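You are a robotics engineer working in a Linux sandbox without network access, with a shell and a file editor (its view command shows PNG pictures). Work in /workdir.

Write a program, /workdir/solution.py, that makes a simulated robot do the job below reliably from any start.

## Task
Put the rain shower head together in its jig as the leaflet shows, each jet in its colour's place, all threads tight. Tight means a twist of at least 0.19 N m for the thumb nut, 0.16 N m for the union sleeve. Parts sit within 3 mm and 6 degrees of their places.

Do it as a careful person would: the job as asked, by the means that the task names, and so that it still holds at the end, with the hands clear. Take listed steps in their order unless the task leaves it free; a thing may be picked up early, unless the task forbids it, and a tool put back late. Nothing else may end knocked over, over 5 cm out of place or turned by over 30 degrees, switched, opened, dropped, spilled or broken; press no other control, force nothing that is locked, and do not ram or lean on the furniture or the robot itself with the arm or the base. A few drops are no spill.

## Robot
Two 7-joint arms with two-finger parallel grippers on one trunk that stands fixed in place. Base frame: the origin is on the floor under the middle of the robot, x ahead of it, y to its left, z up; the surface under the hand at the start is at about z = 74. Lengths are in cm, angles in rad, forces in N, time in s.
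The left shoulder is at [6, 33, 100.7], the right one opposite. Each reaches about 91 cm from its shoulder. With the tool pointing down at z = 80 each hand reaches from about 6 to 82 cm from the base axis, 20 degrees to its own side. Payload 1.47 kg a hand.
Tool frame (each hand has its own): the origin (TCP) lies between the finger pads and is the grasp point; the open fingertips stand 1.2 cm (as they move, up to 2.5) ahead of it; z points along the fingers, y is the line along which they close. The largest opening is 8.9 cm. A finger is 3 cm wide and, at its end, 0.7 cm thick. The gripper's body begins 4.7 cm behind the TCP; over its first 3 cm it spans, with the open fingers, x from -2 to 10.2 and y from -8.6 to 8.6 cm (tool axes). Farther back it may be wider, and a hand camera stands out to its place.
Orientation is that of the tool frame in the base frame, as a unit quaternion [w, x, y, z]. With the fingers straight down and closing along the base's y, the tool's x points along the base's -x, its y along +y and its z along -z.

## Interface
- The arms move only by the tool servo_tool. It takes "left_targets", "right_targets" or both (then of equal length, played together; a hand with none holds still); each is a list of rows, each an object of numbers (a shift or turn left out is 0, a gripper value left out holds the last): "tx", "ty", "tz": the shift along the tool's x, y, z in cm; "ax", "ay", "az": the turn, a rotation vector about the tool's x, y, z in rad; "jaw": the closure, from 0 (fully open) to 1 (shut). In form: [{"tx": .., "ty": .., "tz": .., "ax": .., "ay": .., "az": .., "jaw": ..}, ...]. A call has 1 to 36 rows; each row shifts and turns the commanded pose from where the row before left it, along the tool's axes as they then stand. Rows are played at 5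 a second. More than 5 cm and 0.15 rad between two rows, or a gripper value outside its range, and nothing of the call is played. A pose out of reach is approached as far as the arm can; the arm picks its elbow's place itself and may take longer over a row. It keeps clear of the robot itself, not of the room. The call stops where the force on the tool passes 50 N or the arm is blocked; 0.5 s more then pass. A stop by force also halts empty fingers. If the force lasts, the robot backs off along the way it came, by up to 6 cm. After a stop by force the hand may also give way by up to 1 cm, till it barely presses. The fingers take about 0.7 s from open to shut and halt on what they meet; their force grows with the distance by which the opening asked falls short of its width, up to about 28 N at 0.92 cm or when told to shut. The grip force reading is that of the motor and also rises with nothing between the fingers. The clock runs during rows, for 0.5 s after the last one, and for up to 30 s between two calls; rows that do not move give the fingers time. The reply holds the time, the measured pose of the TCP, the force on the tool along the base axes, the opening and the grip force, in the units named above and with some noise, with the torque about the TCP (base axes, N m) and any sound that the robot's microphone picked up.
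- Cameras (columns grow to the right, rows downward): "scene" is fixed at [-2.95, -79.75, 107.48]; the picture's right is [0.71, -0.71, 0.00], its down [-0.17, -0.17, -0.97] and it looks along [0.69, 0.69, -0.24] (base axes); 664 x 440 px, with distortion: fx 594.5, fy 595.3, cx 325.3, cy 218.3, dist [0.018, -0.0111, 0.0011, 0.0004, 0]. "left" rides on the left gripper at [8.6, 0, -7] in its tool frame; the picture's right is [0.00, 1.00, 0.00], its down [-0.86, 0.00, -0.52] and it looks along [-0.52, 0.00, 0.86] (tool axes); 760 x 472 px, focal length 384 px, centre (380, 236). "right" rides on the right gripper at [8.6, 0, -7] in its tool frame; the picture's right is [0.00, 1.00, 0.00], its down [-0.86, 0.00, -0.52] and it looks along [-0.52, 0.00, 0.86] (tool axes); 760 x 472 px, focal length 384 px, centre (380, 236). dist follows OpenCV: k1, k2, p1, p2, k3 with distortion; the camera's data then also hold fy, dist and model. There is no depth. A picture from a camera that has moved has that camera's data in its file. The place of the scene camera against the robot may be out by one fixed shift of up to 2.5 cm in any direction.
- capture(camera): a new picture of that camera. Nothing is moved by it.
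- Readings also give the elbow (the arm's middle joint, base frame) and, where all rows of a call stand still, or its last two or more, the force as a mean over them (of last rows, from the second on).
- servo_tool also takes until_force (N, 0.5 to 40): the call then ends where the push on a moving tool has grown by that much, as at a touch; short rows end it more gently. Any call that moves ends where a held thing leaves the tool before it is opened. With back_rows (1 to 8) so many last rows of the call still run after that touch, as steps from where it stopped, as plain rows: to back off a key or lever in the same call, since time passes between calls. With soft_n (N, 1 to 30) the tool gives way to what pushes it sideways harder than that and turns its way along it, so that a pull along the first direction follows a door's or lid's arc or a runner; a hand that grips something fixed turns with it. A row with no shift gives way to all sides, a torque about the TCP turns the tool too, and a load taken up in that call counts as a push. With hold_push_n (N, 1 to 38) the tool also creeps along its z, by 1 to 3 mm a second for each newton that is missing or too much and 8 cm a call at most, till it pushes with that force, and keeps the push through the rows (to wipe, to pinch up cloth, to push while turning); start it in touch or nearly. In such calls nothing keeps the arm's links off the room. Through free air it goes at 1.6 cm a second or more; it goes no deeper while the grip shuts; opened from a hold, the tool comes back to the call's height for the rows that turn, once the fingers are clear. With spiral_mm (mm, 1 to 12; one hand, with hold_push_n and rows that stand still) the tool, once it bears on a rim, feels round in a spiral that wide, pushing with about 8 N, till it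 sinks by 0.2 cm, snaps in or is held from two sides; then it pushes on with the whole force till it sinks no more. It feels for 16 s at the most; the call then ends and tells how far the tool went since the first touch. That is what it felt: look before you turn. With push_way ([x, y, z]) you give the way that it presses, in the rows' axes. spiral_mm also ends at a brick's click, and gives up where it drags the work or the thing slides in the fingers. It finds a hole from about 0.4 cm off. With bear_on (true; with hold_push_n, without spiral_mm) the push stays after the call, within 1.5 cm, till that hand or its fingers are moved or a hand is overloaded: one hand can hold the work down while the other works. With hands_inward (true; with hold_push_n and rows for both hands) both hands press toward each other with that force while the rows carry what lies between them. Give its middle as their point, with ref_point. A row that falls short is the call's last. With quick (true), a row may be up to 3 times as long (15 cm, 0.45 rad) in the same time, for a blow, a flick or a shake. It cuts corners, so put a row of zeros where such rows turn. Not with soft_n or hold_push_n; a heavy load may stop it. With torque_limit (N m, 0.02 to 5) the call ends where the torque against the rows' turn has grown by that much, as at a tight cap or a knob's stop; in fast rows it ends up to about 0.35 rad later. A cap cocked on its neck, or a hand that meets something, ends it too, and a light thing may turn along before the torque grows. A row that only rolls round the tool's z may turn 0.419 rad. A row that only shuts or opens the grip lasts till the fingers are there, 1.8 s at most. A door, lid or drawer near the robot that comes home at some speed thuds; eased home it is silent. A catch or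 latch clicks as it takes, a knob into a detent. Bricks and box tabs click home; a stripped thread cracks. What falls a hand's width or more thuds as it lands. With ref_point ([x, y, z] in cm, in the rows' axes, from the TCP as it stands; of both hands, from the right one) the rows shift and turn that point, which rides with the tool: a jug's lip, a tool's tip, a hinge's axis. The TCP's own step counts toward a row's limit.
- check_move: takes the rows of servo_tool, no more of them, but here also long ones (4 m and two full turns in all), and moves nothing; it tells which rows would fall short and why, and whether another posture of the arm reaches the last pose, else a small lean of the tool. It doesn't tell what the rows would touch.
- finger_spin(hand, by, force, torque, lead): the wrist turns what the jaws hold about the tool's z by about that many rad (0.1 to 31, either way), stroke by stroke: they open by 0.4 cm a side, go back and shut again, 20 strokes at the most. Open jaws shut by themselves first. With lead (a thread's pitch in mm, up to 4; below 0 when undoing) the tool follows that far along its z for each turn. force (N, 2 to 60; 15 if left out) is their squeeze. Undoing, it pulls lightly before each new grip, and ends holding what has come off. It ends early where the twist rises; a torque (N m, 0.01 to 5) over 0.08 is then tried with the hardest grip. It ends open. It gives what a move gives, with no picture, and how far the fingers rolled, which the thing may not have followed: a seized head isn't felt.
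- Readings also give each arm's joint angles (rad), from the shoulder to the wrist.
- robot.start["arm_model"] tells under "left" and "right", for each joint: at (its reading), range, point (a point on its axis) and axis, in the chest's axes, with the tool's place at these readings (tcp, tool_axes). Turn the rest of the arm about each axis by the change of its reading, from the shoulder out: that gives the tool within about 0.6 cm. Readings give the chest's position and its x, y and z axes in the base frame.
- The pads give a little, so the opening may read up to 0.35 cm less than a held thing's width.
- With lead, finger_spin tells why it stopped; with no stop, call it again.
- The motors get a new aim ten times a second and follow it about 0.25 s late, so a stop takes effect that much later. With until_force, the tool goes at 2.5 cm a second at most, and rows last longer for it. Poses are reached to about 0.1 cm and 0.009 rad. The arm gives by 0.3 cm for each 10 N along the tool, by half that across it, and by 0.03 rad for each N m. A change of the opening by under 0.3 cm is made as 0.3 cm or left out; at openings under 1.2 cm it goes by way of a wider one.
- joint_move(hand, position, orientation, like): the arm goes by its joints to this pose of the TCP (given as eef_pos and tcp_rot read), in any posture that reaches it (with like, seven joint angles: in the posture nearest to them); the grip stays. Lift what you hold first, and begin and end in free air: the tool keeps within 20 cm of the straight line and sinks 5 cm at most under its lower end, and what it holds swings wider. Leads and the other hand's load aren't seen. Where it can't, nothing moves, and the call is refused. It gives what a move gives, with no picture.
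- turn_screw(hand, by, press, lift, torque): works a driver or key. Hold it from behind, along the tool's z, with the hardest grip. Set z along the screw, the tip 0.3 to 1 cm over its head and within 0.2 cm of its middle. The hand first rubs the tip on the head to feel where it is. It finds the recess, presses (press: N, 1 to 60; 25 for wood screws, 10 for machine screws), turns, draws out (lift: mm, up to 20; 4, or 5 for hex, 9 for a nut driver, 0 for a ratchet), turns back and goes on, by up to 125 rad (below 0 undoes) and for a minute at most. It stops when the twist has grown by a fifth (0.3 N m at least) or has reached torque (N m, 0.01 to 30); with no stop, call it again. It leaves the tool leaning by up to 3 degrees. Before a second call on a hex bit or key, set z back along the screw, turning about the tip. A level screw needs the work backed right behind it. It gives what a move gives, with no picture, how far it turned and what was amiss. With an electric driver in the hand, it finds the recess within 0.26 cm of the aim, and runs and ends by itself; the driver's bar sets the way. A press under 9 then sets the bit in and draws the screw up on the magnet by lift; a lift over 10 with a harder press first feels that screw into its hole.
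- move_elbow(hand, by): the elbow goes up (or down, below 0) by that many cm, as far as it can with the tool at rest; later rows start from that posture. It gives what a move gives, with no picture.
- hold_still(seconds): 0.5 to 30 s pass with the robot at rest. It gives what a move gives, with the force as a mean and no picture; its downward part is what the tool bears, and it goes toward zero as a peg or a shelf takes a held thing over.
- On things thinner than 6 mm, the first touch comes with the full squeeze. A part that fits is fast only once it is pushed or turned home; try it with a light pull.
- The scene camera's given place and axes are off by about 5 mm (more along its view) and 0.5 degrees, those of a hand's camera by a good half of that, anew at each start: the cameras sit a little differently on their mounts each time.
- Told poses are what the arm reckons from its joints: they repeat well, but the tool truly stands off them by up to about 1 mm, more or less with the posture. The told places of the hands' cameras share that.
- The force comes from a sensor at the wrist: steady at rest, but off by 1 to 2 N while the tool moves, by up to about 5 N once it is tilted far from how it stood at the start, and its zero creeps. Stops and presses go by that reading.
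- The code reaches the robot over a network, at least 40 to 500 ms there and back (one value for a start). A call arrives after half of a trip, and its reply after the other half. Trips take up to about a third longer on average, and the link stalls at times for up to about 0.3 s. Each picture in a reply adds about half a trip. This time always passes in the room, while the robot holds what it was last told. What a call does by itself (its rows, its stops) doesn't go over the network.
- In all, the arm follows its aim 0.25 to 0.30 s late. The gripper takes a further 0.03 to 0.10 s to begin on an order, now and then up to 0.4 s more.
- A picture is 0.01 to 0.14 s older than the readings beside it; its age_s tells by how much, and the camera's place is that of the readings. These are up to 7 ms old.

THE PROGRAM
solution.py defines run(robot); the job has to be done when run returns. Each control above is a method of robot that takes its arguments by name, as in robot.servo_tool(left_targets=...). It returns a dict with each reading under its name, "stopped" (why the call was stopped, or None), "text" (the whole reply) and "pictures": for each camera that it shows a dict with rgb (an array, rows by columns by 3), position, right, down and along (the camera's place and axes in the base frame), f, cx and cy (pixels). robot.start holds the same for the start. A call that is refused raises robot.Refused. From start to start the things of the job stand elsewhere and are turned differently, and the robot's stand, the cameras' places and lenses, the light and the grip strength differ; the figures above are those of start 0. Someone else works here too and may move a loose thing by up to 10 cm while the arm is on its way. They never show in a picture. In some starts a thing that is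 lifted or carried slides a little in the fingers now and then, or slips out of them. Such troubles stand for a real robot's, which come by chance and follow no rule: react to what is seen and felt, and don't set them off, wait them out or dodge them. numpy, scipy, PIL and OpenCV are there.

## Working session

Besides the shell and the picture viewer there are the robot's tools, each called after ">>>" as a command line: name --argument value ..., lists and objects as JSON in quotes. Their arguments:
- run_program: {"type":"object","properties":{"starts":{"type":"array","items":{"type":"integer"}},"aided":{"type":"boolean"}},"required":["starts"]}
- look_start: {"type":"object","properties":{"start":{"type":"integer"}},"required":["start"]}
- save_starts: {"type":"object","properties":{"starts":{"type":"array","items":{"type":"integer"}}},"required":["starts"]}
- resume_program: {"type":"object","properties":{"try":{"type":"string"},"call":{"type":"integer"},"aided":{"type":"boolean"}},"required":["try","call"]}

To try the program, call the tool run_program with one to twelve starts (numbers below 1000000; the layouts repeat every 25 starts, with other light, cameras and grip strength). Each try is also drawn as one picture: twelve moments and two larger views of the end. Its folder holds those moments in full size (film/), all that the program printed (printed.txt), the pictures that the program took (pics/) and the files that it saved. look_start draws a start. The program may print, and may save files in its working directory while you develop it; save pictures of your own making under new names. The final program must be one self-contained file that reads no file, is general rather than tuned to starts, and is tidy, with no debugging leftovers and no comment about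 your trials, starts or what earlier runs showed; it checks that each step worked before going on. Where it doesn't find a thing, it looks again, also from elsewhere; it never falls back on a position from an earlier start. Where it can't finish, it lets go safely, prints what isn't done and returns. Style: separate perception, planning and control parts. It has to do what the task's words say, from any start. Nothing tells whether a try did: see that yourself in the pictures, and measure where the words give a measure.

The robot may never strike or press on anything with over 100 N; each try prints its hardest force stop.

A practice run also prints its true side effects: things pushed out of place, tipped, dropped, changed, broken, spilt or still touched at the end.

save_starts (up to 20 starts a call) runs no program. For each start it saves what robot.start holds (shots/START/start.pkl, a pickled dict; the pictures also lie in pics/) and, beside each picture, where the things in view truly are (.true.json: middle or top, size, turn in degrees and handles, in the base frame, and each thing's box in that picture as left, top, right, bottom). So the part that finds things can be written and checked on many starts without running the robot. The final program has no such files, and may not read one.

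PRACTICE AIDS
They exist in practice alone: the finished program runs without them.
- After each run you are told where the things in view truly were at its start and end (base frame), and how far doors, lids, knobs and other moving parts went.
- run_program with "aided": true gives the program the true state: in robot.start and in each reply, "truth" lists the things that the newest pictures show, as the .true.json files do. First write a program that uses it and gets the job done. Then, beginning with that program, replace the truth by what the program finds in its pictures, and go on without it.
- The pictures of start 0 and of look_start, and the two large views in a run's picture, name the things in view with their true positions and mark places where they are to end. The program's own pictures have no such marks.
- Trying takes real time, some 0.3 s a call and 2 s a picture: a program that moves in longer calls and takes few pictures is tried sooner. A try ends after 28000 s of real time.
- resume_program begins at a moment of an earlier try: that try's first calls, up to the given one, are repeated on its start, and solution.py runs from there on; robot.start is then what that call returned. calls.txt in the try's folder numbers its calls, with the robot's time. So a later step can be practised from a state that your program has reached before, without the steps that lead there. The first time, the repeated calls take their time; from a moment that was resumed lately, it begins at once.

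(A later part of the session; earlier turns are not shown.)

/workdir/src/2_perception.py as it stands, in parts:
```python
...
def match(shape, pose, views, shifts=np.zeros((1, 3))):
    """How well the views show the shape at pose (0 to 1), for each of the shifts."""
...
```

>>> run_program --starts '[100,101,102,103]' --aided true

```text
start 100: the program ran to its end; ended at 1759 s after 868 calls; force stops 0; side effects: none; picture: runs/015_start100/film.png
truly, at the start (base frame, cm): rain jet middle [47.2, 32.6, 75.0], turned -116.0 degrees; mist jet middle [47.0, 2.6, 75.0], turned 56.0 degrees; rain jet middle [52.9, -0.2, 75.0], turned -140.0 degrees; mist jet middle [52.8, 6.8, 75.0], turned 92.0 degrees; massage jet middle [46.2, 20.0, 75.0], turned 33.0 degrees; mist jet middle [52.0, 18.3, 75.0], turned -176.0 degrees; rain jet middle [56.9, 29.4, 75.0], turned -160.0 degrees; mist jet middle [60.8, 42.0, 75.0], turned -113.0 degrees; rain jet middle [53.3, 23.7, 75.0], turned 150.0 degrees; seal frame middle [67.2, -24.9, 74.8], turned -94.0 degrees; back cover middle [69.6, 21.3, 75.9], turned 93.0 degrees; flow limiter middle [49.1, -43.5, 74.8], turned -130.0 degrees; ball joint middle [79.3, -22.9, 76.3], turned -105.0 degrees; inlet filter middle [57.2, -54.3, 75.0], turned -144.0 degrees; thumb nut middle [45.3, -36.3, 74.8], turned -9.0 degrees; thumb nut middle [48.5, -30.9, 74.8], turned -112.0 degrees
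truly, at the end (base frame, cm): back cover middle [66.6, -2.9, 77.5], turned 89.0 degrees; thumb nut middle [60.4, -9.3, 77.6], turned -77.0 degrees; thumb nut middle [60.4, 3.3, 77.6], turned -144.0 degrees; thumb nut middle [73.0, 3.3, 77.6], turned -101.0 degrees; thumb nut middle [73.0, -9.3, 77.6], turned 167.0 degrees; union sleeve middle [66.6, -2.9, 80.3], turned 144.0 degrees; fittings block middle [65.8, -44.0, 74.8], turned -90.0 degrees
left 0 real 2494

start 101: the program ran to its end; ended at 70 s after 31 calls; force stops 0; side effects: none; picture: runs/015_start101/film.png
truly, at the start (base frame, cm): rain jet middle [74.2, 5.6, 75.0], turned -93.0 degrees; mist jet middle [54.8, 30.8, 75.0], turned 106.0 degrees; rain jet middle [44.8, -39.4, 75.0], turned -173.0 degrees; mist jet middle [45.7, 10.8, 75.0], turned -46.0 degrees; massage jet middle [52.4, 23.3, 75.0], turned 102.0 degrees; mist jet middle [52.3, -14.0, 75.0], turned -163.0 degrees; rain jet middle [46.2, -9.6, 75.0], turned 66.0 degrees; mist jet middle [46.4, 19.2, 75.0], turned -10.0 degrees; rain jet middle [48.6, -21.5, 75.0], turned 92.0 degrees; seal frame middle [65.4, -28.6, 74.8], turned -170.0 degrees; back cover middle [67.1, 19.8, 75.9], turned -83.0 degrees; flow limiter middle [53.3, -56.8, 74.8], turned -138.0 degrees; ball joint middle [53.4, -37.9, 76.3], turned 135.0 degrees; inlet filter middle [78.2, -26.4, 75.0], turned 31.0 degrees; thumb nut middle [65.4, -41.5, 74.8], turned -166.0 degrees; thumb nut middle [50.7, -27.9, 74.8], turned 4.0 degrees
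truly, at the end (base frame, cm): rain jet middle [74.2, 5.6, 75.0], turned -93.0 degrees; mist jet middle [54.8, 30.8, 75.0], turned 106.0 degrees; rain jet middle [44.8, -39.4, 75.0], turned -173.0 degrees; mist jet middle [45.7, 10.8, 75.0], turned -46.0 degrees; massage jet middle [52.4, 23.3, 75.0], turned 102.0 degrees; mist jet middle [52.3, -14.0, 75.0], turned -163.0 degrees; rain jet middle [46.2, -9.6, 75.0], turned 66.0 degrees; mist jet middle [46.4, 19.2, 75.0], turned -10.0 degrees; rain jet middle [48.6, -21.5, 75.0], turned 92.0 degrees; seal frame middle [65.4, -28.6, 74.8], turned -170.0 degrees; back cover middle [67.1, 19.8, 75.9], turned -83.0 degrees; flow limiter middle [53.3, -56.8, 74.8], turned -138.0 degrees; ball joint middle [53.4, -37.9, 76.3], turned 135.0 degrees; inlet filter middle [78.2, -26.4, 75.0], turned 31.0 degrees; thumb nut middle [65.4, -41.5, 74.8], turned -166.0 degrees; thumb nut middle [50.7, -27.9, 74.8], turned 4.0 degrees
left 19 real 72

start 102: the program ran to its end; ended at 1153 s after 583 calls; force stops 0; side effects: none; picture: runs/015_start102/film.png
truly, at the start (base frame, cm): rain jet middle [51.5, 22.2, 75.0], turned 81.0 degrees; mist jet middle [55.5, 15.9, 75.0], turned -133.0 degrees; rain jet middle [55.6, 7.1, 75.0], turned -60.0 degrees; mist jet middle [60.0, 38.0, 75.0], turned -105.0 degrees; massage jet middle [51.7, 56.5, 75.0], turned -124.0 degrees; mist jet middle [52.0, -15.5, 75.0], turned 140.0 degrees; rain jet middle [49.5, 15.1, 75.0], turned -56.0 degrees; mist jet middle [55.2, 49.9, 75.0], turned -166.0 degrees; rain jet middle [85.6, -5.4, 75.0], turned 108.0 degrees; seal frame middle [75.4, -23.5, 74.8], turned 169.0 degrees; back cover middle [75.1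, 35.3, 75.9], turned -44.0 degrees; flow limiter middle [59.6, -26.7, 74.8], turned 105.0 degrees; ball joint middle [61.6, -9.0, 76.3], turned -173.0 degrees; inlet filter middle [51.3, -5.2, 75.0], turned 102.0 degrees; thumb nut middle [55.2, -21.4, 74.8], turned 90.0 degrees; thumb nut middle [57.8, -2.5, 74.8], turned -115.0 degrees
truly, at the end (base frame, cm): seal frame middle [71.8, 2.1, 75.8], turned -180.0 degrees; back cover middle [71.7, 2.2, 77.4], turned -90.0 degrees; flow limiter middle [59.6, -26.7, 74.8], turned 105.0 degrees; ball joint middle [61.6, -9.0, 76.3], turned -173.0 degrees; inlet filter middle [51.3, -5.2, 75.0], turned 102.0 degrees; thumb nut middle [55.2, -21.4, 74.8], turned 90.0 degrees; thumb nut middle [78.1, 8.4, 77.6], turned 88.0 degrees; thumb nut middle [56.0, -8.4, 74.8], turned -133.0 degrees; thumb nut middle [57.5, -50.4, 74.8], turned -88.0 degrees; union sleeve middle [69.9, -50.3, 75.8], turned 66.0 degrees; shower face middle [71.9, 2.1, 76.1], turned -90.0 degrees; fittings block middle [70.8, -39.0, 74.8], turned -90.0 degrees; shower head leaflet middle [102.4, -1.1, 87.3], turned -82.0 degrees
CRASH
left 7 real 1445

start 103: the program ran to its end; ended at 294 s after 186 calls; force stops 0; side effects: none; picture: runs/015_start103/film.png
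truly, at the start (base frame, cm): rain jet middle [49.9, 25.9, 75.0], turned 66.0 degrees; mist jet middle [49.8, 32.6, 75.0], turned -87.0 degrees; rain jet middle [43.5, -5.2, 75.0], turned 165.0 degrees; mist jet middle [46.3, 4.6, 75.0], turned -82.0 degrees; massage jet middle [46.9, 13.7, 75.0], turned -37.0 degrees; mist jet middle [47.6, 20.0, 75.0], turned -96.0 degrees; rain jet middle [55.7, 44.6, 75.0], turned 17.0 degrees; mist jet middle [40.9, 29.5, 75.0], turned 50.0 degrees; rain jet middle [58.0, -12.0, 75.0], turned -170.0 degrees; seal frame middle [62.9, -26.4, 74.8], turned -95.0 degrees; back cover middle [63.5, 25.6, 75.9], turned 84.0 degrees; flow limiter middle [50.7, -18.6, 74.8], turned -171.0 degrees; ball joint middle [66.3, -50.3, 75.0], turned 176.0 degrees; inlet filter middle [42.0, -31.4, 75.0], turned -110.0 degrees; thumb nut middle [69.4, -13.7, 74.8], turned 147.0 degrees; thumb nut middle [48.6, -6.4, 74.8], turned -48.0 degrees
truly, at the end (base frame, cm): rain jet middle [57.5, 6.4, 75.5], turned 50.0 degrees; mist jet middle [61.6, 6.4, 75.5], turned -98.0 degrees; rain jet middle [65.9, -2.0, 75.5], turned 105.0 degrees; mist jet middle [46.3, 4.6, 75.0], turned -82.0 degrees; massage jet middle [61.6, 2.0, 75.5], turned -56.0 degrees; mist jet middle [57.4, 2.1, 75.5], turned -97.0 degrees; rain jet middle [65.9, 6.4, 75.5], turned 25.0 degrees; mist jet middle [65.8, 2.2, 75.5], turned 37.0 degrees; rain jet middle [58.0, -12.0, 75.0], turned -170.0 degrees; seal frame middle [62.9, -26.4, 74.8], turned -95.0 degrees; back cover middle [63.5, 25.6, 75.9], turned 84.0 degrees; flow limiter middle [50.7, -18.6, 74.8], turned -171.0 degrees; ball joint middle [66.3, -50.3, 75.0], turned 176.0 degrees; inlet filter middle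 [42.0, -31.4, 75.0], turned -110.0 degrees; thumb nut middle [69.4, -13.7, 74.8], turned 147.0 degrees; thumb nut middle [48.6, -6.4, 74.8], turned -48.0 degrees
CRASH
left 12 real 391
```

```bash
cd /workdir; for s in 100 101 102 103; do echo == $s; grep -v '^ ' runs/015_start$s/log.txt | cut -c1-200; done; tail -22 runs/015_start101/log.txt | cut -c1-220; tail -30 runs/015_start102/log.txt | cut -c1-220; tail -30 runs/015_start103/log.txt | cut -c1-220
```

```text
== 100
rain jet: fitted
mist jet: fitted
rain jet: fitted
mist jet: fitted
PULL
massage jet: fitted
mist jet: fitted
rain jet: fitted
mist jet: fitted
rain jet: fitted
seal frame: fitted
PULL
back cover: fitted
turned 37.71511910778431
thumb nut: fitted
turned 39.13782949149625
thumb nut: fitted
turned 39.840901958346564
thumb nut: fitted
turned 38.47963505641041
thumb nut: fitted
PULL
flow limiter: fitted
PULL
ball joint: fitted
turned 18.984540163216593
union sleeve: fitted
PULL
inlet filter: fitted
real 2494.582615375519 cpu 27.15664303
== 101
Stopped: the right arm has no clear way. Not done: rain jet, mist jet, rain jet, mist jet, massage jet, mist jet, rain jet, mist jet, rain jet, seal frame, back cover, thumb nut, thumb nut, thumb nut,
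real 72.96418142318726 cpu 5.058121016
== 102
rain jet: fitted
mist jet: fitted
rain jet: fitted
mist jet: fitted
PULL
massage jet: fitted
mist jet: fitted
rain jet: fitted
mist jet: fitted
rain jet: fitted
seal frame: fitted
PULL
back cover: fitted
thumb nut: a part slipped out of the left hand
turned 2.075673196251225
thumb nut: fitted
thumb nut: the left arm fell short of its aim
thumb nut: the left arm fell short of its aim
thumb nut: the left arm fell short of its aim
Stopped: gave up on the thumb nut. Not done: thumb nut, thumb nut, thumb nut, flow limiter, ball joint, union sleeve, inlet filter.
Traceback (most recent call last):
<run_path>.Trouble: the left arm fell short of its aim
real 1445.023345708847 cpu 22.161932073
== 103
rain jet: fitted
mist jet: fitted
rain jet: fitted
mist jet: fitted
PULL
massage jet: fitted
mist jet: fitted
rain jet: fitted
mist jet: the right arm has no clear way
mist jet: the right arm has no clear way
mist jet: the right arm has no clear way
Stopped: gave up on the mist jet. Not done: mist jet, rain jet, seal frame, back cover, thumb nut, thumb nut, thumb nut, thumb nut, flow limiter, ball joint, union sleeve, inlet filter.
Traceback (most recent call last):
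<run_path>.Trouble: the right arm has no clear way
real 391.3000736236572 cpu 22.312071491
  #2 13.6 get_bearings l n29  [39.94 46.93 100.97] [20 25] F [ 0.1 -0.2  0. ] Tz 0.02 w 0.0 19.4 J [-0.5  0.1  0.1 -0.1]   
  #3 16.2 survey/travel r n8  [46.98 -16.92 100.90] [ 0 30] F [-0.4  0.   0.1] Tz 0.0 w 0.0 20.4 J [ 0.3  0.1 -0.3  0.6]   
  #5 19.4 survey/travel r n7  [69.99 -17.03 100.98] [ 0 30] F [-0.5  0.2  0.4] Tz -0.01 w 0.0 20.4 J [ 0.2  0.1 -0.3  0.5]   
  #7 22.8 survey/travel r n8  [71.92 -43.95 100.96] [ 0 30] F [-0.3  0.4  0. ] Tz -0.03 w 0.0 20.5 J [-0.2  0.1  0.1 -0.3]   
  #9 26.0 survey/travel r n7  [48.90 -44.04 101.09] [ 0 30] F [-0.5  0.3  0.1] Tz -0.02 w 0.0 20.5 J [-0.3 -0.   0.3 -0.5]   
  #11 28.8 survey/travel r n5  [40.10 -47.02 101.00] [-20  25] F [-0.1  0.2 -0.1] Tz -0.01 w 0.0 19.7 J [-0.5  0.1  0.1 -0.1]   
  #12 31.5 survey/travel l n8  [47.05 17.07 100.98] [ 0 30] F [ 0.4 -0.5 -0.1] Tz 0.03 w 0.0 19.0 J [-0.2  0.6  0.2  0.3]   
  #14 34.7 survey/travel l n7  [70.06 17.04 101.04] [ 0 30] F [0.3 0.  0. ] Tz 0.0 w 0.0 18.4 J [-0.4  0.8 -0.7  0.7]   
  #16 38.1 survey/travel l n8  [71.92 44.03 100.93] [ 0 30] F [ 0.2 -0.5  0. ] Tz 0.03 w 0.0 19.1 J [-0.9  0.8 -0.4  0.1]   
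  #18 41.3 survey/travel l n7  [48.97 44.03 101.08] [ 0 30] F [ 0.5 -0.5 -0.4] Tz 0.02 w 0.0 19.2 J [-1.1  0.7  0.8 -0.9]   
 SEE #19 get_bearings face plate [67.05 -7.92 74.91] tilt 0.0 yaw -0.1 score 0.35 d [0.25 0.08 -0.04] 
  #20 49.4 look_round/travel l n16  [61.64 1.32 86.88] [-60  45] F [ 0.1 -0.5  0. ] Tz 0.01 w 0.0 18.9 J [-0.4  0.9  0.3 -1.1]   
  #21 50.6 get_bearings/look_round l n1  [61.64 1.36 86.89] [-60  45] F [-0.1 -0.5 -0.1] Tz 0.03 w 0.0 18.6 J [-0.4  0.9  0.3 -1.1]   
  #23 54.0 look_round/travel l n8  [63.88 -6.06 86.90] [-30  15] F [ 0.5  0.1 -0.3] Tz -0.02 w 0.0 19.3 J [ 0.7 -0.1  0.1  0. ]   
  #24 55.2 get_bearings/look_round l n1  [63.89 -6.04 86.91] [-30  15] F [ 0.5  0.2 -0.3] Tz -0.02 w 0.0 18.9 J [ 0.7 -0.1  0.1  0. ]   
  #26 59.2 look_round/travel l n11  [57.85 -13.26 86.98] [30 45] F [ 0.  -0.1 -0.4] Tz 0.0 w 0.0 19.0 J [ 1.4 -0.8 -0.2  1.6]   
  #27 60.4 get_bearings/look_round l n1  [57.84 -13.27 86.98] [30 45] F [ 0.  -0.1 -0.4] Tz 0.0 w 0.0 18.6 J [ 1.4 -0.8 -0.2  1.6]   
  #29 66.8 look_round/travel l n21  [39.89 46.88 101.27] [20 25] F [ 0.4 -0.3  0.1] Tz 0.02 w 0.0 19.0 J [ 1.  -0.8 -1.2  0.9]   
Stopped: the right arm has no clear way. Not done: rain jet, mist jet, rain jet, mist jet, massage jet, mist jet, rain jet, mist jet, rain jet, seal frame, back cover, thumb nut, thumb nut, thumb nut, thumb nut, flow lim
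  #30 68.5  r n2  [40.00 -46.99 101.02] [-20  25] F [-0.2 -0.2  0.1] Tz 0.01 w 0.0 20.1 J [-0.5  0.1  0.1 -0.1]   
  #31 69.9  l n2  [40.01 46.98 100.96] [20 25] F [ 0.6 -0.5  0.4] Tz 0.04 w 0.0 19.2 J [ 1.  -0.9 -1.2  0.8]   
real 72.96418142318726 cpu 5.058121016
  #574 1138.3 tighten l n1  [77.42 8.21 80.42] [16 28] F [-0.5  0.3  1.7] Tz 0.23 w 2.37 28.4 J [ 2.9 -1.6 -2.   1.2]   
  #575 1139.5 tighten l n1  [77.36 8.23 80.43] [12 28] F [-1.5  0.7  0. ] Tz 0.28 w 2.37 27.8 J [ 2.9 -1.6 -2.   1.2]   
  #576 1141.0 tighten l n1  [77.46 8.22 80.42] [11 28] F [-0.1  0.5  0.1] Tz -0.02 w 3.43 0.0 J [ 2.9 -1.6 -2.   1.2]   
  #577 1143.1 tighten l n5  [77.44 8.25 84.40] [11 28] F [ 0.   0.4 -0.3] Tz -0.02 w 3.43 0.0 J [ 2.9 -1.5 -2.   1.2]   
 SEE #578 tighten thumb nut [78.21 8.47 76.95] tilt 0.0 yaw -0.2 score 0.77 d [0.14 0.25 -0.00] TRUE-est [-0.11 -0.07 -0.10] tilt 0 yaw 88.0
turned 2.075673196251225
thumb nut: fitted
  #579 1147.0 pick/travel l n12  [57.85 -7.01 84.44] [-40   2] F [0.6 0.2 0. ] Tz 0.0 w 4.03 0.1 J [ 3.1 -1.6 -1.4  0.5]   ['left hand out of reach, approached as far as the arm can: row 9 (row 9: joint 1 at its end (1 i
thumb nut: the left arm fell short of its aim
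  #580 1148.4 pick/travel l n4  [57.79 -6.95 84.39] [-40   2] F [0.3 0.6 0. ] Tz 0.01 w 4.03 0.1 J [ 3.1 -1.6 -1.4  0.5]   ['left hand out of reach, approached as far as the arm can: row 1 (row 1: joint 1 at its end (1 i
thumb nut: the left arm fell short of its aim
  #581 1149.7 pick/travel l n4  [57.78 -6.97 84.42] [-40   2] F [ 0.2  0.3 -0.1] Tz 0.01 w 4.03 0.0 J [ 3.1 -1.6 -1.4  0.5]   ['left hand out of reach, approached as far as the arm can: row 1 (row 1: joint 1 at its end (
thumb nut: the left arm fell short of its aim
Stopped: gave up on the thumb nut. Not done: thumb nut, thumb nut, thumb nut, flow limiter, ball joint, union sleeve, inlet filter.
  #582 1151.1  r n2  [40.07 -46.96 100.96] [-20  25] F [-0.2  0.  -0.4] Tz 0.0 w 1.4 0.1 J [-1.   0.5  0.6 -0.5]   
  #583 1152.4  l n20  [57.77 -6.85 85.61] [-40   2] F [0.5 0.5 0.1] Tz 0.01 w 4.03 0.0 J [ 3.1 -1.6 -1.4  0.5]   ['left hand out of reach, approached as far as the arm can: row 1 (row 1: joint 1 at its end (1 is at the s
Traceback (most recent call last):
  File "solution.py", line 1568, in run
    try: _run(Spy(robot))
         ~~~~^^^^^^^^^^^^
  File "solution.py", line 1502, in run
    job.follow_route(arm, job.rest_pose(arm))
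    ~~~~~~~~~~~~~~~~^^^^^^^^^^^^^^^^^^^^^^^^^
  File "solution.py", line 1241, in follow_route
    arm.go(*way, speed=CARRY_SPEED if arm.held else FREE_SPEED, opening=opening)
    ~~~~~~^^^^^^^^^^^^^^^^^^^^^^^^^^^^^^^^^^^^^^^^^^^^^^^^^^^^^^^^^^^^^^^^^^^^^^
  File "solution.py", line 1149, in go
    raise Trouble(f"the {self.side} arm fell short of its aim")
<run_path>.Trouble: the left arm fell short of its aim
real 1445.023345708847 cpu 22.161932073
  #173 279.5 insert r n1  [64.66 -1.42 81.03] [-30   0] F [0.2 0.1 0.3] Tz 0.01 w 1.55 16.1 J [-2.3  2.5  0.6  0.7]   
 SEE #174 insert/locate face plate [61.85 1.97 74.99] tilt 0.0 yaw 0.0 score 0.62 d [0.01 0.01 0.04] 
  #175 281.5 insert r n6  [66.09 -2.06 79.10] [-30   0] F [-0.3  0.2  0.5] Tz 0.0 w 1.55 16.4 J [-2.3  2.6  0.6  0.7]   
  #176 282.3 insert r n1  [66.18 -2.22 78.89] [-30  -1] F [-0.3  0.   0. ] Tz 0.0 w 1.55 15.7 J [-2.3  2.6  0.6  0.7]   
  #177 283.1 insert r n1  [66.07 -2.18 78.84] [-30   0] F [0.1 0.2 0. ] Tz 0.0 w 1.55 15.5 J [-2.3  2.6  0.6  0.7]   
  #178 283.9 insert r n1  [66.07 -2.18 78.84] [-30   0] F [ 0.1  0.2 -0.1] Tz 0.0 w 1.55 16.2 J [-2.3  2.6  0.6  0.7]   
  #179 284.7 insert r n1  [66.21 -2.13 78.83] [-30   0] F [-0.3  0.3 -0.2] Tz -0.01 w 1.55 15.6 J [-2.3  2.6  0.6  0.7]   
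  #180 285.5 insert r n1  [66.06 -2.21 78.84] [-30   0] F [0.1 0.2 0.2] Tz 0.0 w 1.55 15.6 J [-2.3  2.6  0.6  0.7]   
  #181 287.7 insert r n10 {'until_force': 3} [66.16 -2.12 78.04] [-30   0] F [ 0.3 -0.1  0.6] Tz 0.0 w 1.55 15.4 J [-2.3  2.6  0.6  0.7] STOP the force on the tool changed by as much as was   
  #182 289.6 insert/press_home r n6 {'hold_push_n': 12, 'soft_n': 2} [66.18 -2.14 77.89] [-30   0] F [-3.  -1.  11.8] Tz 0.01 w 1.55 15.9 J [-2.3  2.5  0.6  0.7]   
  #183 291.4 insert/press_home r n6 {'hold_push_n': 1.5, 'soft_n': 1.5} [66.09 -2.21 77.90] [-30   0] F [2.2 0.4 1.9] Tz -0.02 w 1.55 15.8 J [-2.3  2.5  0.6  0.7]   
  #184 292.4 insert/release r n1  [66.06 -2.22 77.79] [-30   0] F [-0.6  0.6  1.1] Tz 0.01 w 2.67 0.1 J [-2.3  2.5  0.6  0.7]   
  #185 294.0 insert/release r n5  [66.06 -2.20 81.84] [-30   0] F [-0.3  0.3  0.3] Tz 0.0 w 2.67 0.1 J [-2.3  2.5  0.6  0.7]   
 SEE #186 insert/release rain jet [66.03 -2.16 74.39] tilt 0.0 yaw 0.0 score 0.86 d [-0.03 0.07 -0.01] TRUE-est [-0.13 0.16 0.08] tilt 0 yaw 105.0
rain jet: fitted
mist jet: the right arm has no clear way
mist jet: the right arm has no clear way
mist jet: the right arm has no clear way
Stopped: gave up on the mist jet. Not done: mist jet, rain jet, seal frame, back cover, thumb nut, thumb nut, thumb nut, thumb nut, flow limiter, ball joint, union sleeve, inlet filter.
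Traceback (most recent call last):
  File "solution.py", line 1568, in run
    try: _run(Spy(robot))
         ~~~~^^^^^^^^^^^^
  File "solution.py", line 1502, in run
    job.follow_route(arm, job.rest_pose(arm))
    ~~~~~~~~~~~~~~~~^^^^^^^^^^^^^^^^^^^^^^^^^
  File "solution.py", line 1240, in follow_route
    raise Trouble(f"the {arm.side} arm has no clear way")
<run_path>.Trouble: the right arm has no clear way
real 391.3000736236572 cpu 22.312071491
```

View /workdir/runs/015_start100/film.png

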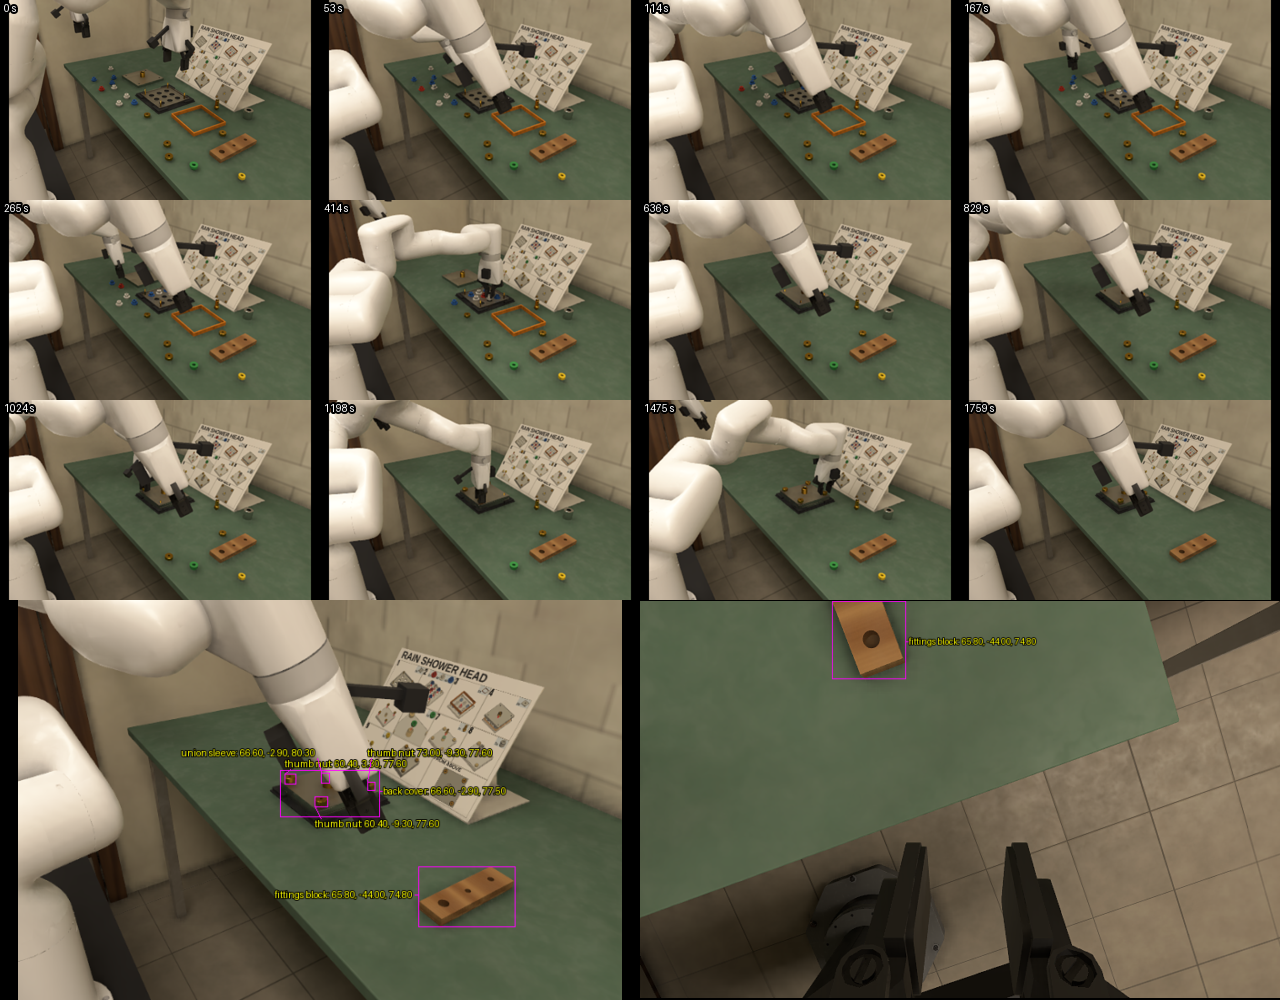

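```bash
cd /workdir && cat > dev/lg.sh <<'E'
#!/bin/bash
# lg.sh run from to : compact log
awk -v a=$2 -v b=$3 '{ if (match($0,/#[0-9]+/)) n=substr($0,RSTART+1,RLENGTH-1)+0; if (n>=a && n<=b) print }' runs/$1/log.txt | sed -E "s/ J \[[^]]*\]/${J:+&}/; s/STOP the force on the tool changed by as much as was/TOUCH/; s/'(until_force|hold_push_n|soft_n|torque_limit|spiral_mm)': /\1=/g; s/until_force/uf/; s/hold_push_n/push/; s/torque_limit/tl/; s/ +/ /g; s/\[ /[/g; s/ \]/]/g; s/ tilt 0.0 yaw -?0.[0-9]//" | cut -c1-${W:-170}
E
chmod +x dev/lg.sh; grep -n -B1 'fitted\|PULL' runs/015_start100/log.txt | grep -o '#[0-9]* [0-9.]*\|.*fitted\|PULL' | tr '\n' ' '
```

```text
#57  65:rain jet: fitted #76  85:mist jet: fitted #94  104:rain jet: fitted #116  127:mist jet: fitted #147 293.8 PULL #156  169:massage jet: fitted #175  189:mist jet: fitted #198  213:rain jet: fitted #218  234:mist jet: fitted #246  263:rain jet: fitted #272  289:seal frame: fitted #302 577.6 PULL #311  329:back cover: fitted 479:thumb nut: fitted 565:thumb nut: fitted 638:thumb nut: fitted 752:thumb nut: fitted #751 1535.6 PULL #760  790:flow limiter: fitted #779 1583.0 PULL #788  820:ball joint: fitted 872:union sleeve: fitted #857 1739.7 PULL #866  902:inlet filter: fitted 
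```

```bash
cd /workdir && dev/lg.sh 015_start100 117 157; echo; dev/lg.sh 015_start100 247 345
```

```text
 #117 236.0 pick/travel l n11 [46.13 20.03 82.85] [-15 10] F [0.4 -0.5 -0.2] Tz -0.02 w 3.2 0.0 
 #118 237.1 pick l n1 [46.17 20.00 82.85] [-15 10] F [0.5 -0.4 -0.2] Tz -0.01 w 3.2 0.1 
 SEE #119 pick massage jet [46.24 19.95 74.03] score 0.83 d [-0.06 -0.04 0.00] TRUE-est [-0.04 0.05 -0.05] tilt 0 yaw 33.0
 #120 240.9 pick l n11 {uf=5} [46.07 19.99 78.57] [-15 10] F [0.1 -0.4 -0.1] Tz -0.02 w 3.2 0.1 
 #121 242.6 pick l n4 {uf=5} [46.10 19.94 77.81] [-15 10] F [0.3 -0.3 -0.2] Tz -0.02 w 3.2 0.0 
 #122 244.2 pick l n2 [46.09 19.93 77.82] [-15 10] F [0.2 -0.3 -0.1] Tz -0.02 w 1.01 0.0 
 #123 245.6 pick l n1 [46.09 19.93 77.82] [-15 10] F [0.3 -0.2 -0.2] Tz -0.02 w 3.2 0.1 
 #124 247.1 pick l n3 [46.08 20.00 82.83] [-15 10] F [0.3 -0.3 -0.1] Tz -0.02 w 3.2 0.1 
 #125 249.8 look_round/travel l n9 [47.50 19.28 91.02] [-30 0] F [0.2 -0.2 -0.1] Tz -0.02 w 0.0 21.7 
 #126 251.0 search/look_round l n1 [47.49 19.27 91.02] [-30 0] F [0.4 -0.3 0.] Tz -0.02 w 0.0 21.2 
 #128 257.0 look_round/travel l n22 [45.65 21.20 90.97] [120 0] F [0.3 -0.3 0.] Tz -0.03 w 0.0 21.3 
 #129 258.2 search/look_round l n1 [45.66 21.21 90.98] [120 0] F [0.6 -0.3 -0.1] Tz -0.03 w 0.0 21.1 
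 SEE #130 stock massage jet [55.51 17.64 74.02] score 0.84 TRUE-est [-0.11 0.06 -0.05] tilt 0 yaw 36.0
 STOCK missing [] cpu 0.1
 #131 264.6 pick/travel l n23 [55.32 17.61 82.79] [-15 10] F [0.3 -0.2 0.4] Tz -0.02 w 3.28 0.0 
 #132 265.7 pick l n1 [55.31 17.60 82.82] [-15 10] F [0.6 -0.2 0.1] Tz -0.02 w 3.28 0.0 
 SEE #133 pick massage jet [55.48 17.61 74.02] score 0.85 d [-0.03 -0.03 0.00] TRUE-est [-0.08 0.09 -0.05] tilt 0 yaw 36.0
 #134 269.6 pick l n11 {uf=5} [55.38 17.65 78.47] [-15 10] F [0.5 -0.1 0.1] Tz -0.03 w 3.28 0.0 
 #135 271.4 pick l n4 {uf=5} [55.36 17.68 77.82] [-15 10] F [0.5 -0.4 0.2] Tz -0.02 w 3.28 0.1 
 #136 273.6 pick l n2 [55.33 17.58 77.87] [-15 10] F [0.5 -0.3 0.] Tz -0.02 w 1.55 15.7 
 SEE #137 pick massage jet [55.45 17.46 74.02] tilt 0.6 yaw -0.0 score 0.49 d [-0.01 -0.09 -0.00] TRUE-est [-0.05 0.13 -0.05] tilt 0 yaw 36.0
 #138 278.2 insert/travel l n15 [64.72 -1.79 81.28] [-30 10] F [0.3 -0.3 0.3] Tz -0.02 w 1.55 15.6 
 #139 279.2 insert l n1 [64.73 -1.79 81.33] [-30 10] F [0.2 -0.1 0.2] Tz -0.02 w 1.55 16.2 
 SEE #140 insert/locate face plate [66.84 -3.00 74.95] score 0.76 d [-0.00 0.01 0.00] 
 #141 282.3 insert l n7 [66.85 -2.82 79.40] [-30 10] F [0.4 -0.2 0.1] Tz -0.02 w 1.55 15.6 
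 #142 283.5 insert l n1 [66.78 -2.91 79.07] [-30 9] F [0.5 -0.1 0.1] Tz -0.03 w 1.55 15.9 
 #143 284.6 insert l n1 [66.76 -2.91 79.09] [-30 10] F [0.6 -0.1 -0.1] Tz -0.03 w 1.55 15.6 
 #144 285.7 insert l n1 [66.78 -2.88 79.08] [-30 10] F [0.5 -0.2 0.2] Tz -0.03 w 1.55 16.4 
 #145 288.3 insert l n10 {uf=3} [66.81 -2.81 78.28] [-30 10] F [0.7 -0.2 0.3] Tz -0.03 w 1.55 15.5 TOUCH 
 #146 291.3 insert l n10 {push=26, soft_n=2} [66.94 -2.97 77.98] [-30 10] F [-1.4 0.3 25.6] Tz -0.05 w 1.66 17.3 
 #147 293.8 insert l n8 {push=1.5, soft_n=1.5} [66.79 -2.84 78.05] [-30 10] F [1.5 -0.9 2.8] Tz -0.01 w 1.55 16.0 
PULL
 #148 295.0 insert l n1 [66.78 -2.84 78.05] [-30 10] F [2.8 -1.6 1.2] Tz -0.02 w 1.55 16.1 
 #149 296.1 insert l n1 [66.75 -2.84 78.06] [-30 10] F [3. -2. 0.3] Tz -0.01 w 1.55 15.8 
 #150 297.2 insert l n1 [66.66 -2.76 78.16] [-30 10] F [2.4 -1.3 -0.6] Tz -0.03 w 1.51 15.6 
 #151 298.7 insert l n3 {uf=3} [66.76 -2.86 78.16] [-30 10] F [-0.5 0.3 0.8] Tz -0.02 w 1.51 15.5 
 #152 300.8 insert/press_home l n6 {push=12, soft_n=2} [66.86 -2.89 77.99] [-30 10] F [-1.3 0.6 11.3] Tz -0.02 w 1.51 15.7 
 #153 303.0 insert/press_home l n6 {push=1.5, soft_n=1.5} [66.76 -2.80 78.02] [-30 10] F [0.6 -0.5 2.9] Tz -0.03 w 1.51 15.4 
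 #154 304.3 insert/release l n1 [66.69 -2.78 77.88] [-30 10] F [0.2 -0.3 0.] Tz -0.03 w 2.63 0.1 
 #155 306.3 insert/release l n5 [66.67 -2.73 81.88] [-30 10] F [0.3 -0.1 -0.1] Tz -0.03 w 2.66 0.3 
 SEE #156 insert/release massage jet [66.76 -2.91 74.40] score 0.86 d [-0.08 0.09 0.00] TRUE-est [-0.06 0.11 0.07] tilt 0 yaw 28.0
massage jet: fitted
 #157 312.2 pick/travel l n21 [40.00 47.08 100.78] [20 25] F [0.5 -0.4 0.] Tz 0.01 w 2.66 0.0 

 #247 475.3 look_round/travel r n8 [63.54 -4.86 85.95] [30 15] F [0.1 -0.3 0.1] Tz 0.02 w 0.0 22.4 
 #248 476.5 look_round r n1 [63.54 -4.87 85.93] [30 15] F [0. -0.1 0.4] Tz 0.02 w 0.0 22.9 
 SEE #249 locate face plate [66.77 -2.92 74.94] score 0.79 d [-0.03 0.00 -0.01] 
 #250 480.1 pick/travel r n10 [66.67 -32.13 82.36] [-4 10] F [-0.5 0.1 -0.2] Tz 0.01 w 1.87 0.1 
 #251 481.2 pick r n1 [66.66 -32.11 82.35] [-4 10] F [-0.3 -0.1 -0.2] Tz 0.02 w 1.87 0.0 
 SEE #252 pick seal frame [67.32 -25.01 73.93] tilt 0.0 yaw -4.4 score 0.98 d [0.01 -0.05 -0.00] TRUE-est [-0.12 0.11 0.07] tilt 0 yaw -94.0
 #253 484.9 pick r n11 {uf=5} [66.54 -32.25 78.05] [-4 10] F [-0.3 0. -0.1] Tz 0.01 w 1.87 0.1 
 #254 486.6 pick r n4 {uf=5} [66.67 -32.22 77.41] [-4 10] F [-0.5 0.2 0.] Tz 0.01 w 1.87 0.0 
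 #255 488.3 pick r n2 [66.65 -32.23 77.40] [-4 10] F [-0.4 -0.1 0.1] Tz 0.0 w 0.4 26.0 
 SEE #256 pick seal frame [67.31 -24.99 73.93] tilt 0.6 yaw -4.3 score 0.82 d [-0.01 0.06 -0.00] TRUE-est [-0.11 0.09 0.07] tilt 0 yaw -94.0
 #257 492.8 lay_seal/travel r n14 [66.72 -10.05 84.47] [0 11] F [-0.2 0.2 -0.1] Tz 0.0 w 0.36 25.1 
 #258 493.9 lay_seal r n1 [66.73 -10.09 84.47] [0 11] F [-0.1 0.3 -0.2] Tz 0.0 w 0.36 25.9 
 #260 496.4 lay_seal r n5 [66.72 -6.25 84.18] [1 9] F [-0.2 0.4 -0.7] Tz 0.01 w 0.36 25.4 
 #261 499.0 lay_seal r n8 {uf=4} [66.66 -6.33 81.81] [2 10] F [-0.9 0.2 -0.5] Tz 0.03 w 0.36 25.0 
 #262 502.1 lay_seal r n11 {uf=15} [66.68 -9.78 81.70] [1 10] F [-0.8 2.9 -1.4] Tz -0.03 w 0.43 26.1 
 #263 504.4 lay_seal r n7 {uf=15} [66.63 -10.08 79.85] [0 10] F [-0.3 3.3 -0.6] Tz -0.01 w 0.43 25.7 
 #264 505.5 lay_seal r n1 [66.77 -10.35 79.63] [0 10] F [-0.4 2. -0.7] Tz 0.0 w 0.43 25.7 
 #265 506.6 lay_seal r n1 [66.68 -10.20 79.65] [0 10] F [-0.1 1. -0.3] Tz -0.06 w 0.43 25.9 
 #266 507.8 lay_seal r n1 [66.71 -10.08 79.74] [1 10] F [-0.9 3.3 -1.1] Tz -0.1 w 0.43 25.9 
 #267 508.9 lay_seal r n1 [66.68 -10.10 79.69] [0 10] F [-0.9 4.5 -1.3] Tz 0.0 w 0.43 26.0 
 #268 510.0 lay_seal r n1 [66.71 -10.30 79.79] [0 10] F [-0.3 3.8 -1.3] Tz 0.09 w 0.43 25.6 
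 #269 513.8 lay_seal r n13 {uf=5} [66.67 -10.11 78.39] [0 10] F [0. 2.6 0.8] Tz -0.06 w 0.43 25.9 TOUCH 
 #270 515.2 lay_seal/release r n1 [66.70 -10.26 78.38] [1 10] F [-0.5 0.6 0.1] Tz 0.0 w 1.4 0.1 
 #271 517.9 lay_seal/release r n8 [66.62 -10.21 87.39] [1 10] F [-0.3 0.6 -0.2] Tz -0.01 w 1.4 0.0 
 SEE #272 lay_seal/release seal frame [66.78 -3.11 74.95] score 0.93 d [0.01 -0.20 -0.00] TRUE-est [-0.08 0.11 0.05] tilt 0 yaw -90.0
seal frame: fitted
 #273 523.0 look_round/travel r n17 [39.74 -46.88 100.81] [-20 25] F [-0.5 0.5 -0.1] Tz -0.01 w 1.4 0.1 
 #274 527.6 look_round/travel l n18 [60.84 0.35 86.00] [-30 30] F [0.8 -0.4 0.3] Tz -0.02 w 0.0 21.2 
 #275 528.8 look_round l n1 [60.83 0.37 86.04] [-30 30] F [0.3 -0.5 0.3] Tz 0.0 w 0.0 21.4 
 SEE #276 locate face plate [66.81 -3.10 74.95] score 0.80 d [0.04 -0.18 0.00] 
 #277 532.2 pick/travel l n9 [69.72 21.25 83.40] [-27 10] F [0.2 -0.7 0.3] Tz 0.0 w 4.18 0.0 
 #278 533.3 pick l n1 [69.72 21.24 83.41] [-27 10] F [0.2 -0.4 0.] Tz -0.01 w 4.18 0.1 
 SEE #279 pick back cover [69.69 21.20 73.97] tilt 0.0 yaw 3.4 score 0.88 d [0.01 -0.02 0.00] TRUE-est [-0.09 0.10 1.24] tilt 0 yaw 93.0
 #280 537.0 pick l n11 {uf=5} [69.63 21.13 79.00] [-27 10] F [0. -0.5 0.1] Tz -0.01 w 4.18 0.0 
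 #281 538.8 pick l n4 {uf=5} [69.68 21.26 78.49] [-26 10] F [0.2 -0.6 0.2] Tz 0.0 w 4.18 0.0 
 #282 540.5 pick l n2 [69.69 21.25 78.50] [-26 10] F [-0.4 -0.8 2.] Tz 0.03 w 2.66 27.7 
 SEE #283 pick back cover [69.71 21.24 73.96] tilt 0.0 yaw 3.4 score 0.87 d [0.00 -0.01 -0.01] TRUE-est [-0.01 0.06 1.25] tilt 0 yaw 93.0
 #284 545.1 insert/travel l n15 [66.58 -2.84 84.97] [-30 11] F [0.1 -0.5 -3.] Tz -0.02 w 2.66 27.6 
 #285 546.2 insert l n1 [66.60 -2.82 84.96] [-30 11] F [0. -0.4 -3.1] Tz -0.02 w 2.66 28.2 
 #287 548.6 insert l n4 [66.76 -3.01 83.12] [-30 10] F [-0.1 -0.5 -2.8] Tz -0.01 w 2.66 27.8 
 #288 549.8 insert l n1 [66.75 -3.11 82.88] [-29 10] F [-0.1 -0.5 -3.] Tz -0.01 w 2.66 27.7 
 #289 551.2 insert l n1 [66.67 -3.02 82.78] [-29 10] F [-0.2 -0.3 -3.] Tz -0.02 w 2.66 28.2 
 #290 552.3 insert l n1 [66.77 -3.10 82.91] [-29 10] F [0. -0.6 -3.1] Tz -0.02 w 2.66 27.9 
 #291 553.5 insert l n1 [66.68 -3.03 82.78] [-30 10] F [0.1 -0.4 -3.1] Tz -0.01 w 2.66 27.5 
 #292 554.6 insert l n1 [66.86 -3.04 82.93] [-29 10] F [0.1 -0.4 -3.1] Tz -0.02 w 2.66 27.8 
 #293 558.8 insert l n24 {uf=3} [66.72 -3.02 80.87] [-29 10] F [-0.2 -1. -2.9] Tz -0.06 w 2.66 27.6 TOUCH 
 #294 560.8 insert/travel l n5 [66.74 -2.92 85.00] [-30 10] F [-0.2 -0.5 -3.2] Tz -0.01 w 2.66 27.6 
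 #295 562.0 insert l n1 [66.74 -2.91 85.00] [-30 10] F [-0.2 -0.5 -3.1] Tz -0.01 w 2.66 27.8 
 SEE #296 insert/check_hold back cover [66.79 -2.94 80.43] tilt 1.6 yaw -0.0 score 0.78 d [-0.06 0.02 -0.01] TRUE-est [-0.11 0.04 1.28] tilt 1 yaw 90.0
 #297 564.4 insert l n4 [66.64 -3.01 83.13] [-30 12] F [0. -0.4 -2.8] Tz 0.0 w 2.66 27.6 
 #298 565.5 insert l n1 [66.72 -2.96 82.89] [-29 12] F [-0.3 -0.5 -3.2] Tz 0.01 w 2.66 27.7 
 #299 566.6 insert l n1 [66.64 -3.06 82.83] [-30 12] F [-0.1 -0.6 -2.9] Tz 0.01 w 2.66 28.1 
 #300 572.1 insert l n23 {uf=3} [66.65 -3.09 80.03] [-30 12] F [-0.1 -0.6 -1.7] Tz 0.01 w 2.66 28.2 TOUCH 
 #301 575.1 insert l n10 {push=26, soft_n=2} [66.85 -3.16 79.64] [-30 13] F [-2.8 0.7 22.7] Tz 0.0 w 2.66 28.0 
 #302 577.6 insert l n8 {push=1.5, soft_n=1.5} [66.60 -3.04 79.69] [-30 13] F [3.4 -2.1 -0.9] Tz -0.02 w 2.66 28.1 
PULL
 #303 578.8 insert l n1 [66.60 -3.03 79.69] [-30 13] F [1.1 -0.9 -1.6] Tz 0.02 w 2.66 28.0 
 #304 580.1 insert l n1 [66.59 -3.03 79.77] [-30 13] F [1.4 -0.7 -3.6] Tz -0.1 w 2.66 27.8 
 #305 581.2 insert l n1 [66.59 -3.02 80.05] [-30 13] F [-0.1 -0.6 -3.1] Tz 0.0 w 2.66 27.9 
 #306 583.0 insert l n4 {uf=3} [66.60 -3.02 79.69] [-30 13] F [-0.1 -0.3 -2.4] Tz -0.02 w 2.66 27.4 
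 #307 585.1 insert/press_home l n6 {push=12, soft_n=2} [66.69 -3.07 79.66] [-30 13] F [-2.4 0.8 8.3] Tz -0.14 w 2.66 28.2 
 #308 587.3 insert/press_home l n6 {push=1.5, soft_n=1.5} [66.56 -2.99 79.73] [-30 13] F [1. -0.4 0.3] Tz 0.03 w 2.66 28.6 
 #309 588.6 insert/release l n1 [66.56 -3.01 79.70] [-30 13] F [-0.2 -0.8 0.6] Tz 0.02 w 3.49 0.1 
 #310 591.1 insert/release l n8 [66.59 -2.96 88.65] [-30 13] F [-0.3 -0.8 -0.1] Tz 0.01 w 3.46 0.0 
 SEE #311 insert/release back cover [66.64 -3.01 75.54] score 0.82 d [-0.16 0.09 -0.01] TRUE-est [-0.04 0.11 1.27] tilt 0 yaw 90.0
back cover: fitted
 #312 594.6 pick/travel l n9 [51.98 -11.84 82.29] [-45 20] F [-0.3 -0.6 -0.2] Tz 0.01 w 4.03 0.1 
 #313 595.8 pick l n1 [52.02 -11.80 82.31] [-45 20] F [-0.2 -0.6 0.] Tz 0.02 w 4.03 0.1 
 SEE #314 pick thumb nut [52.29 -12.05 74.00] score 0.77 d [-0.01 -0.01 -0.00] TRUE-est [-3.79 -18.85 0.05] tilt 0 yaw -112.0
 #315 599.6 pick l n11 {uf=5} [52.01 -11.79 77.92] [-45 20] F [-0.1 -0.7 -0.1] Tz 0.01 w 4.03 0.1 
 #316 601.3 pick l n4 {uf=5} [52.10 -11.88 77.28] [-45 20] F [0. -0.7 0.2] Tz 0.02 w 4.03 0.1 
 #317 603.1 pick l n2 [52.10 -11.88 77.31] [-45 20] F [0. -0.7 0.2] Tz 0.01 w 2.41 27.6 
 SEE #318 pick thumb nut [52.32 -12.04 74.00] tilt 0.8 yaw -0.0 score 0.59 d [0.01 0.00 -0.00] TRUE-est [-3.81 -18.87 0.05] tilt 0 yaw -112.0
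 #319 607.7 insert/travel l n15 [70.09 5.09 83.60] [-30 20] F [-0.1 -0.8 -0.5] Tz 0.03 w 2.41 27.7 
 #320 608.8 insert l n1 [70.07 5.07 83.62] [-30 20] F [-0.1 -0.8 -0.4] Tz 0.02 w 2.41 27.3 
 SEE #321 insert/check_hold thumb nut [70.11 5.04 80.12] tilt 3.2 yaw 15.2 score 0.50 d [-0.16 0.09 -0.20] 
 SEE #321 insert/locate stud end [73.07 3.20 76.95] score 0.63 d [-0.02 -0.02 0.00] 
 #322 611.8 insert l n7 [72.87 3.28 82.01] [-30 23] F [0. -0.9 -0.3] Tz 0.02 w 2.41 27.6 
 #323 613.0 insert l n1 [72.85 3.26 81.86] [-30 23] F [0.2 -0.6 -0.5] Tz -0.01 w 2.41 27.6 
 #324 614.3 insert l n1 [72.83 3.32 81.77] [-30 23] F [0. -1. -0.5] Tz 0.03 w 2.41 27.7 
 #325 617.1 insert l n10 {uf=3} [72.83 3.33 80.74] [-30 23] F [0.2 -1.1 0.6] Tz 0.02 w 2.3 28.0 TOUCH 
 #326 619.3 insert/press_home l n6 {push=4, soft_n=2} [72.83 3.33 80.73] [-30 23] F [-1.1 -0.5 3.1] Tz 0.0 w 2.3 27.6 
 #327 620.6 insert/release l n1 [72.81 3.32 80.55] [-30 23] F [0.3 -0.8 -0.2] Tz 0.0 w 3.46 0.0 
 #328 622.5 insert/release l n5 [72.81 3.37 84.47] [-30 23] F [0.4 -1. -0.2] Tz 0.01 w 3.46 0.1 
 SEE #329 insert/release thumb nut [73.10 3.22 77.50] score 0.71 d [0.04 0.01 -0.00] 
 #330 626.3 tighten/travel l n11 [72.88 2.96 84.39] [31 20] F [0.3 -0.7 0.2] Tz 0.02 w 3.46 0.2 
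 #331 629.2 tighten l n10 {uf=5} [72.80 3.00 80.44] [31 20] F [0. -0.8 0.2] Tz 0.01 w 3.46 0.1 
 #332 631.0 tighten l n2 [72.80 2.99 80.44] [31 20] F [0.3 -1.2 0.2] Tz 0.0 w 2.48 27.7 
 #333 632.5 tighten l n3 {push=3} [72.80 2.99 80.44] [31 20] F [-2. -0.1 4.3] Tz 0.0 w 2.48 27.6 
 #334 636.3 tighten l n14 {tl=0.12} [73.02 3.59 80.41] [-79 21] F [1.7 -1.7 2.4] Tz 0.01 w 2.48 27.5 
 #335 637.6 tighten l n1 [72.95 3.63 80.17] [-79 20] F [0.1 -0.6 -0.2] Tz -0.02 w 3.49 0.1 
 #336 641.3 tighten l n14 [72.67 3.07 80.13] [31 20] F [0.4 -0.4 -0.2] Tz 0.01 w 3.49 0.0 
 #337 642.4 tighten l n1 [72.83 3.12 80.35] [31 20] F [0.4 -1. -0.5] Tz 0.02 w 3.49 0.1 
 #338 643.5 tighten l n1 [72.81 2.99 80.40] [31 20] F [0.4 -1. -0.1] Tz 0.03 w 3.49 0.0 
 #339 645.2 tighten l n2 [72.86 3.05 80.41] [31 20] F [0.2 -0.7 0.] Tz 0.02 w 2.41 27.4 
 #340 646.8 tighten l n3 {push=3} [72.85 3.04 80.40] [31 20] F [-1.7 -0.1 4.] Tz 0.03 w 2.41 27.6 
 #341 650.5 tighten l n14 {tl=0.12} [73.07 3.46 80.34] [-79 21] F [1.6 -2. 2.8] Tz -0.01 w 2.3 27.9 
 #342 651.8 tighten l n1 [73.03 3.58 80.16] [-79 21] F [0. -0.7 -0.3] Tz -0.02 w 3.46 0.0 
 #343 655.7 tighten l n14 [72.76 3.07 80.09] [31 20] F [0.8 -0.8 -0.1] Tz 0.03 w 3.46 0.0 
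 #344 656.8 tighten l n1 [72.83 2.99 80.31] [31 20] F [0.3 -0.8 -0.4] Tz 0.01 w 3.46 0.0 
 #345 658.5 tighten l n2 [72.83 3.00 80.38] [31 20] F [0.4 -1. -0.3] Tz 0.0 w 2.48 28.5 
```

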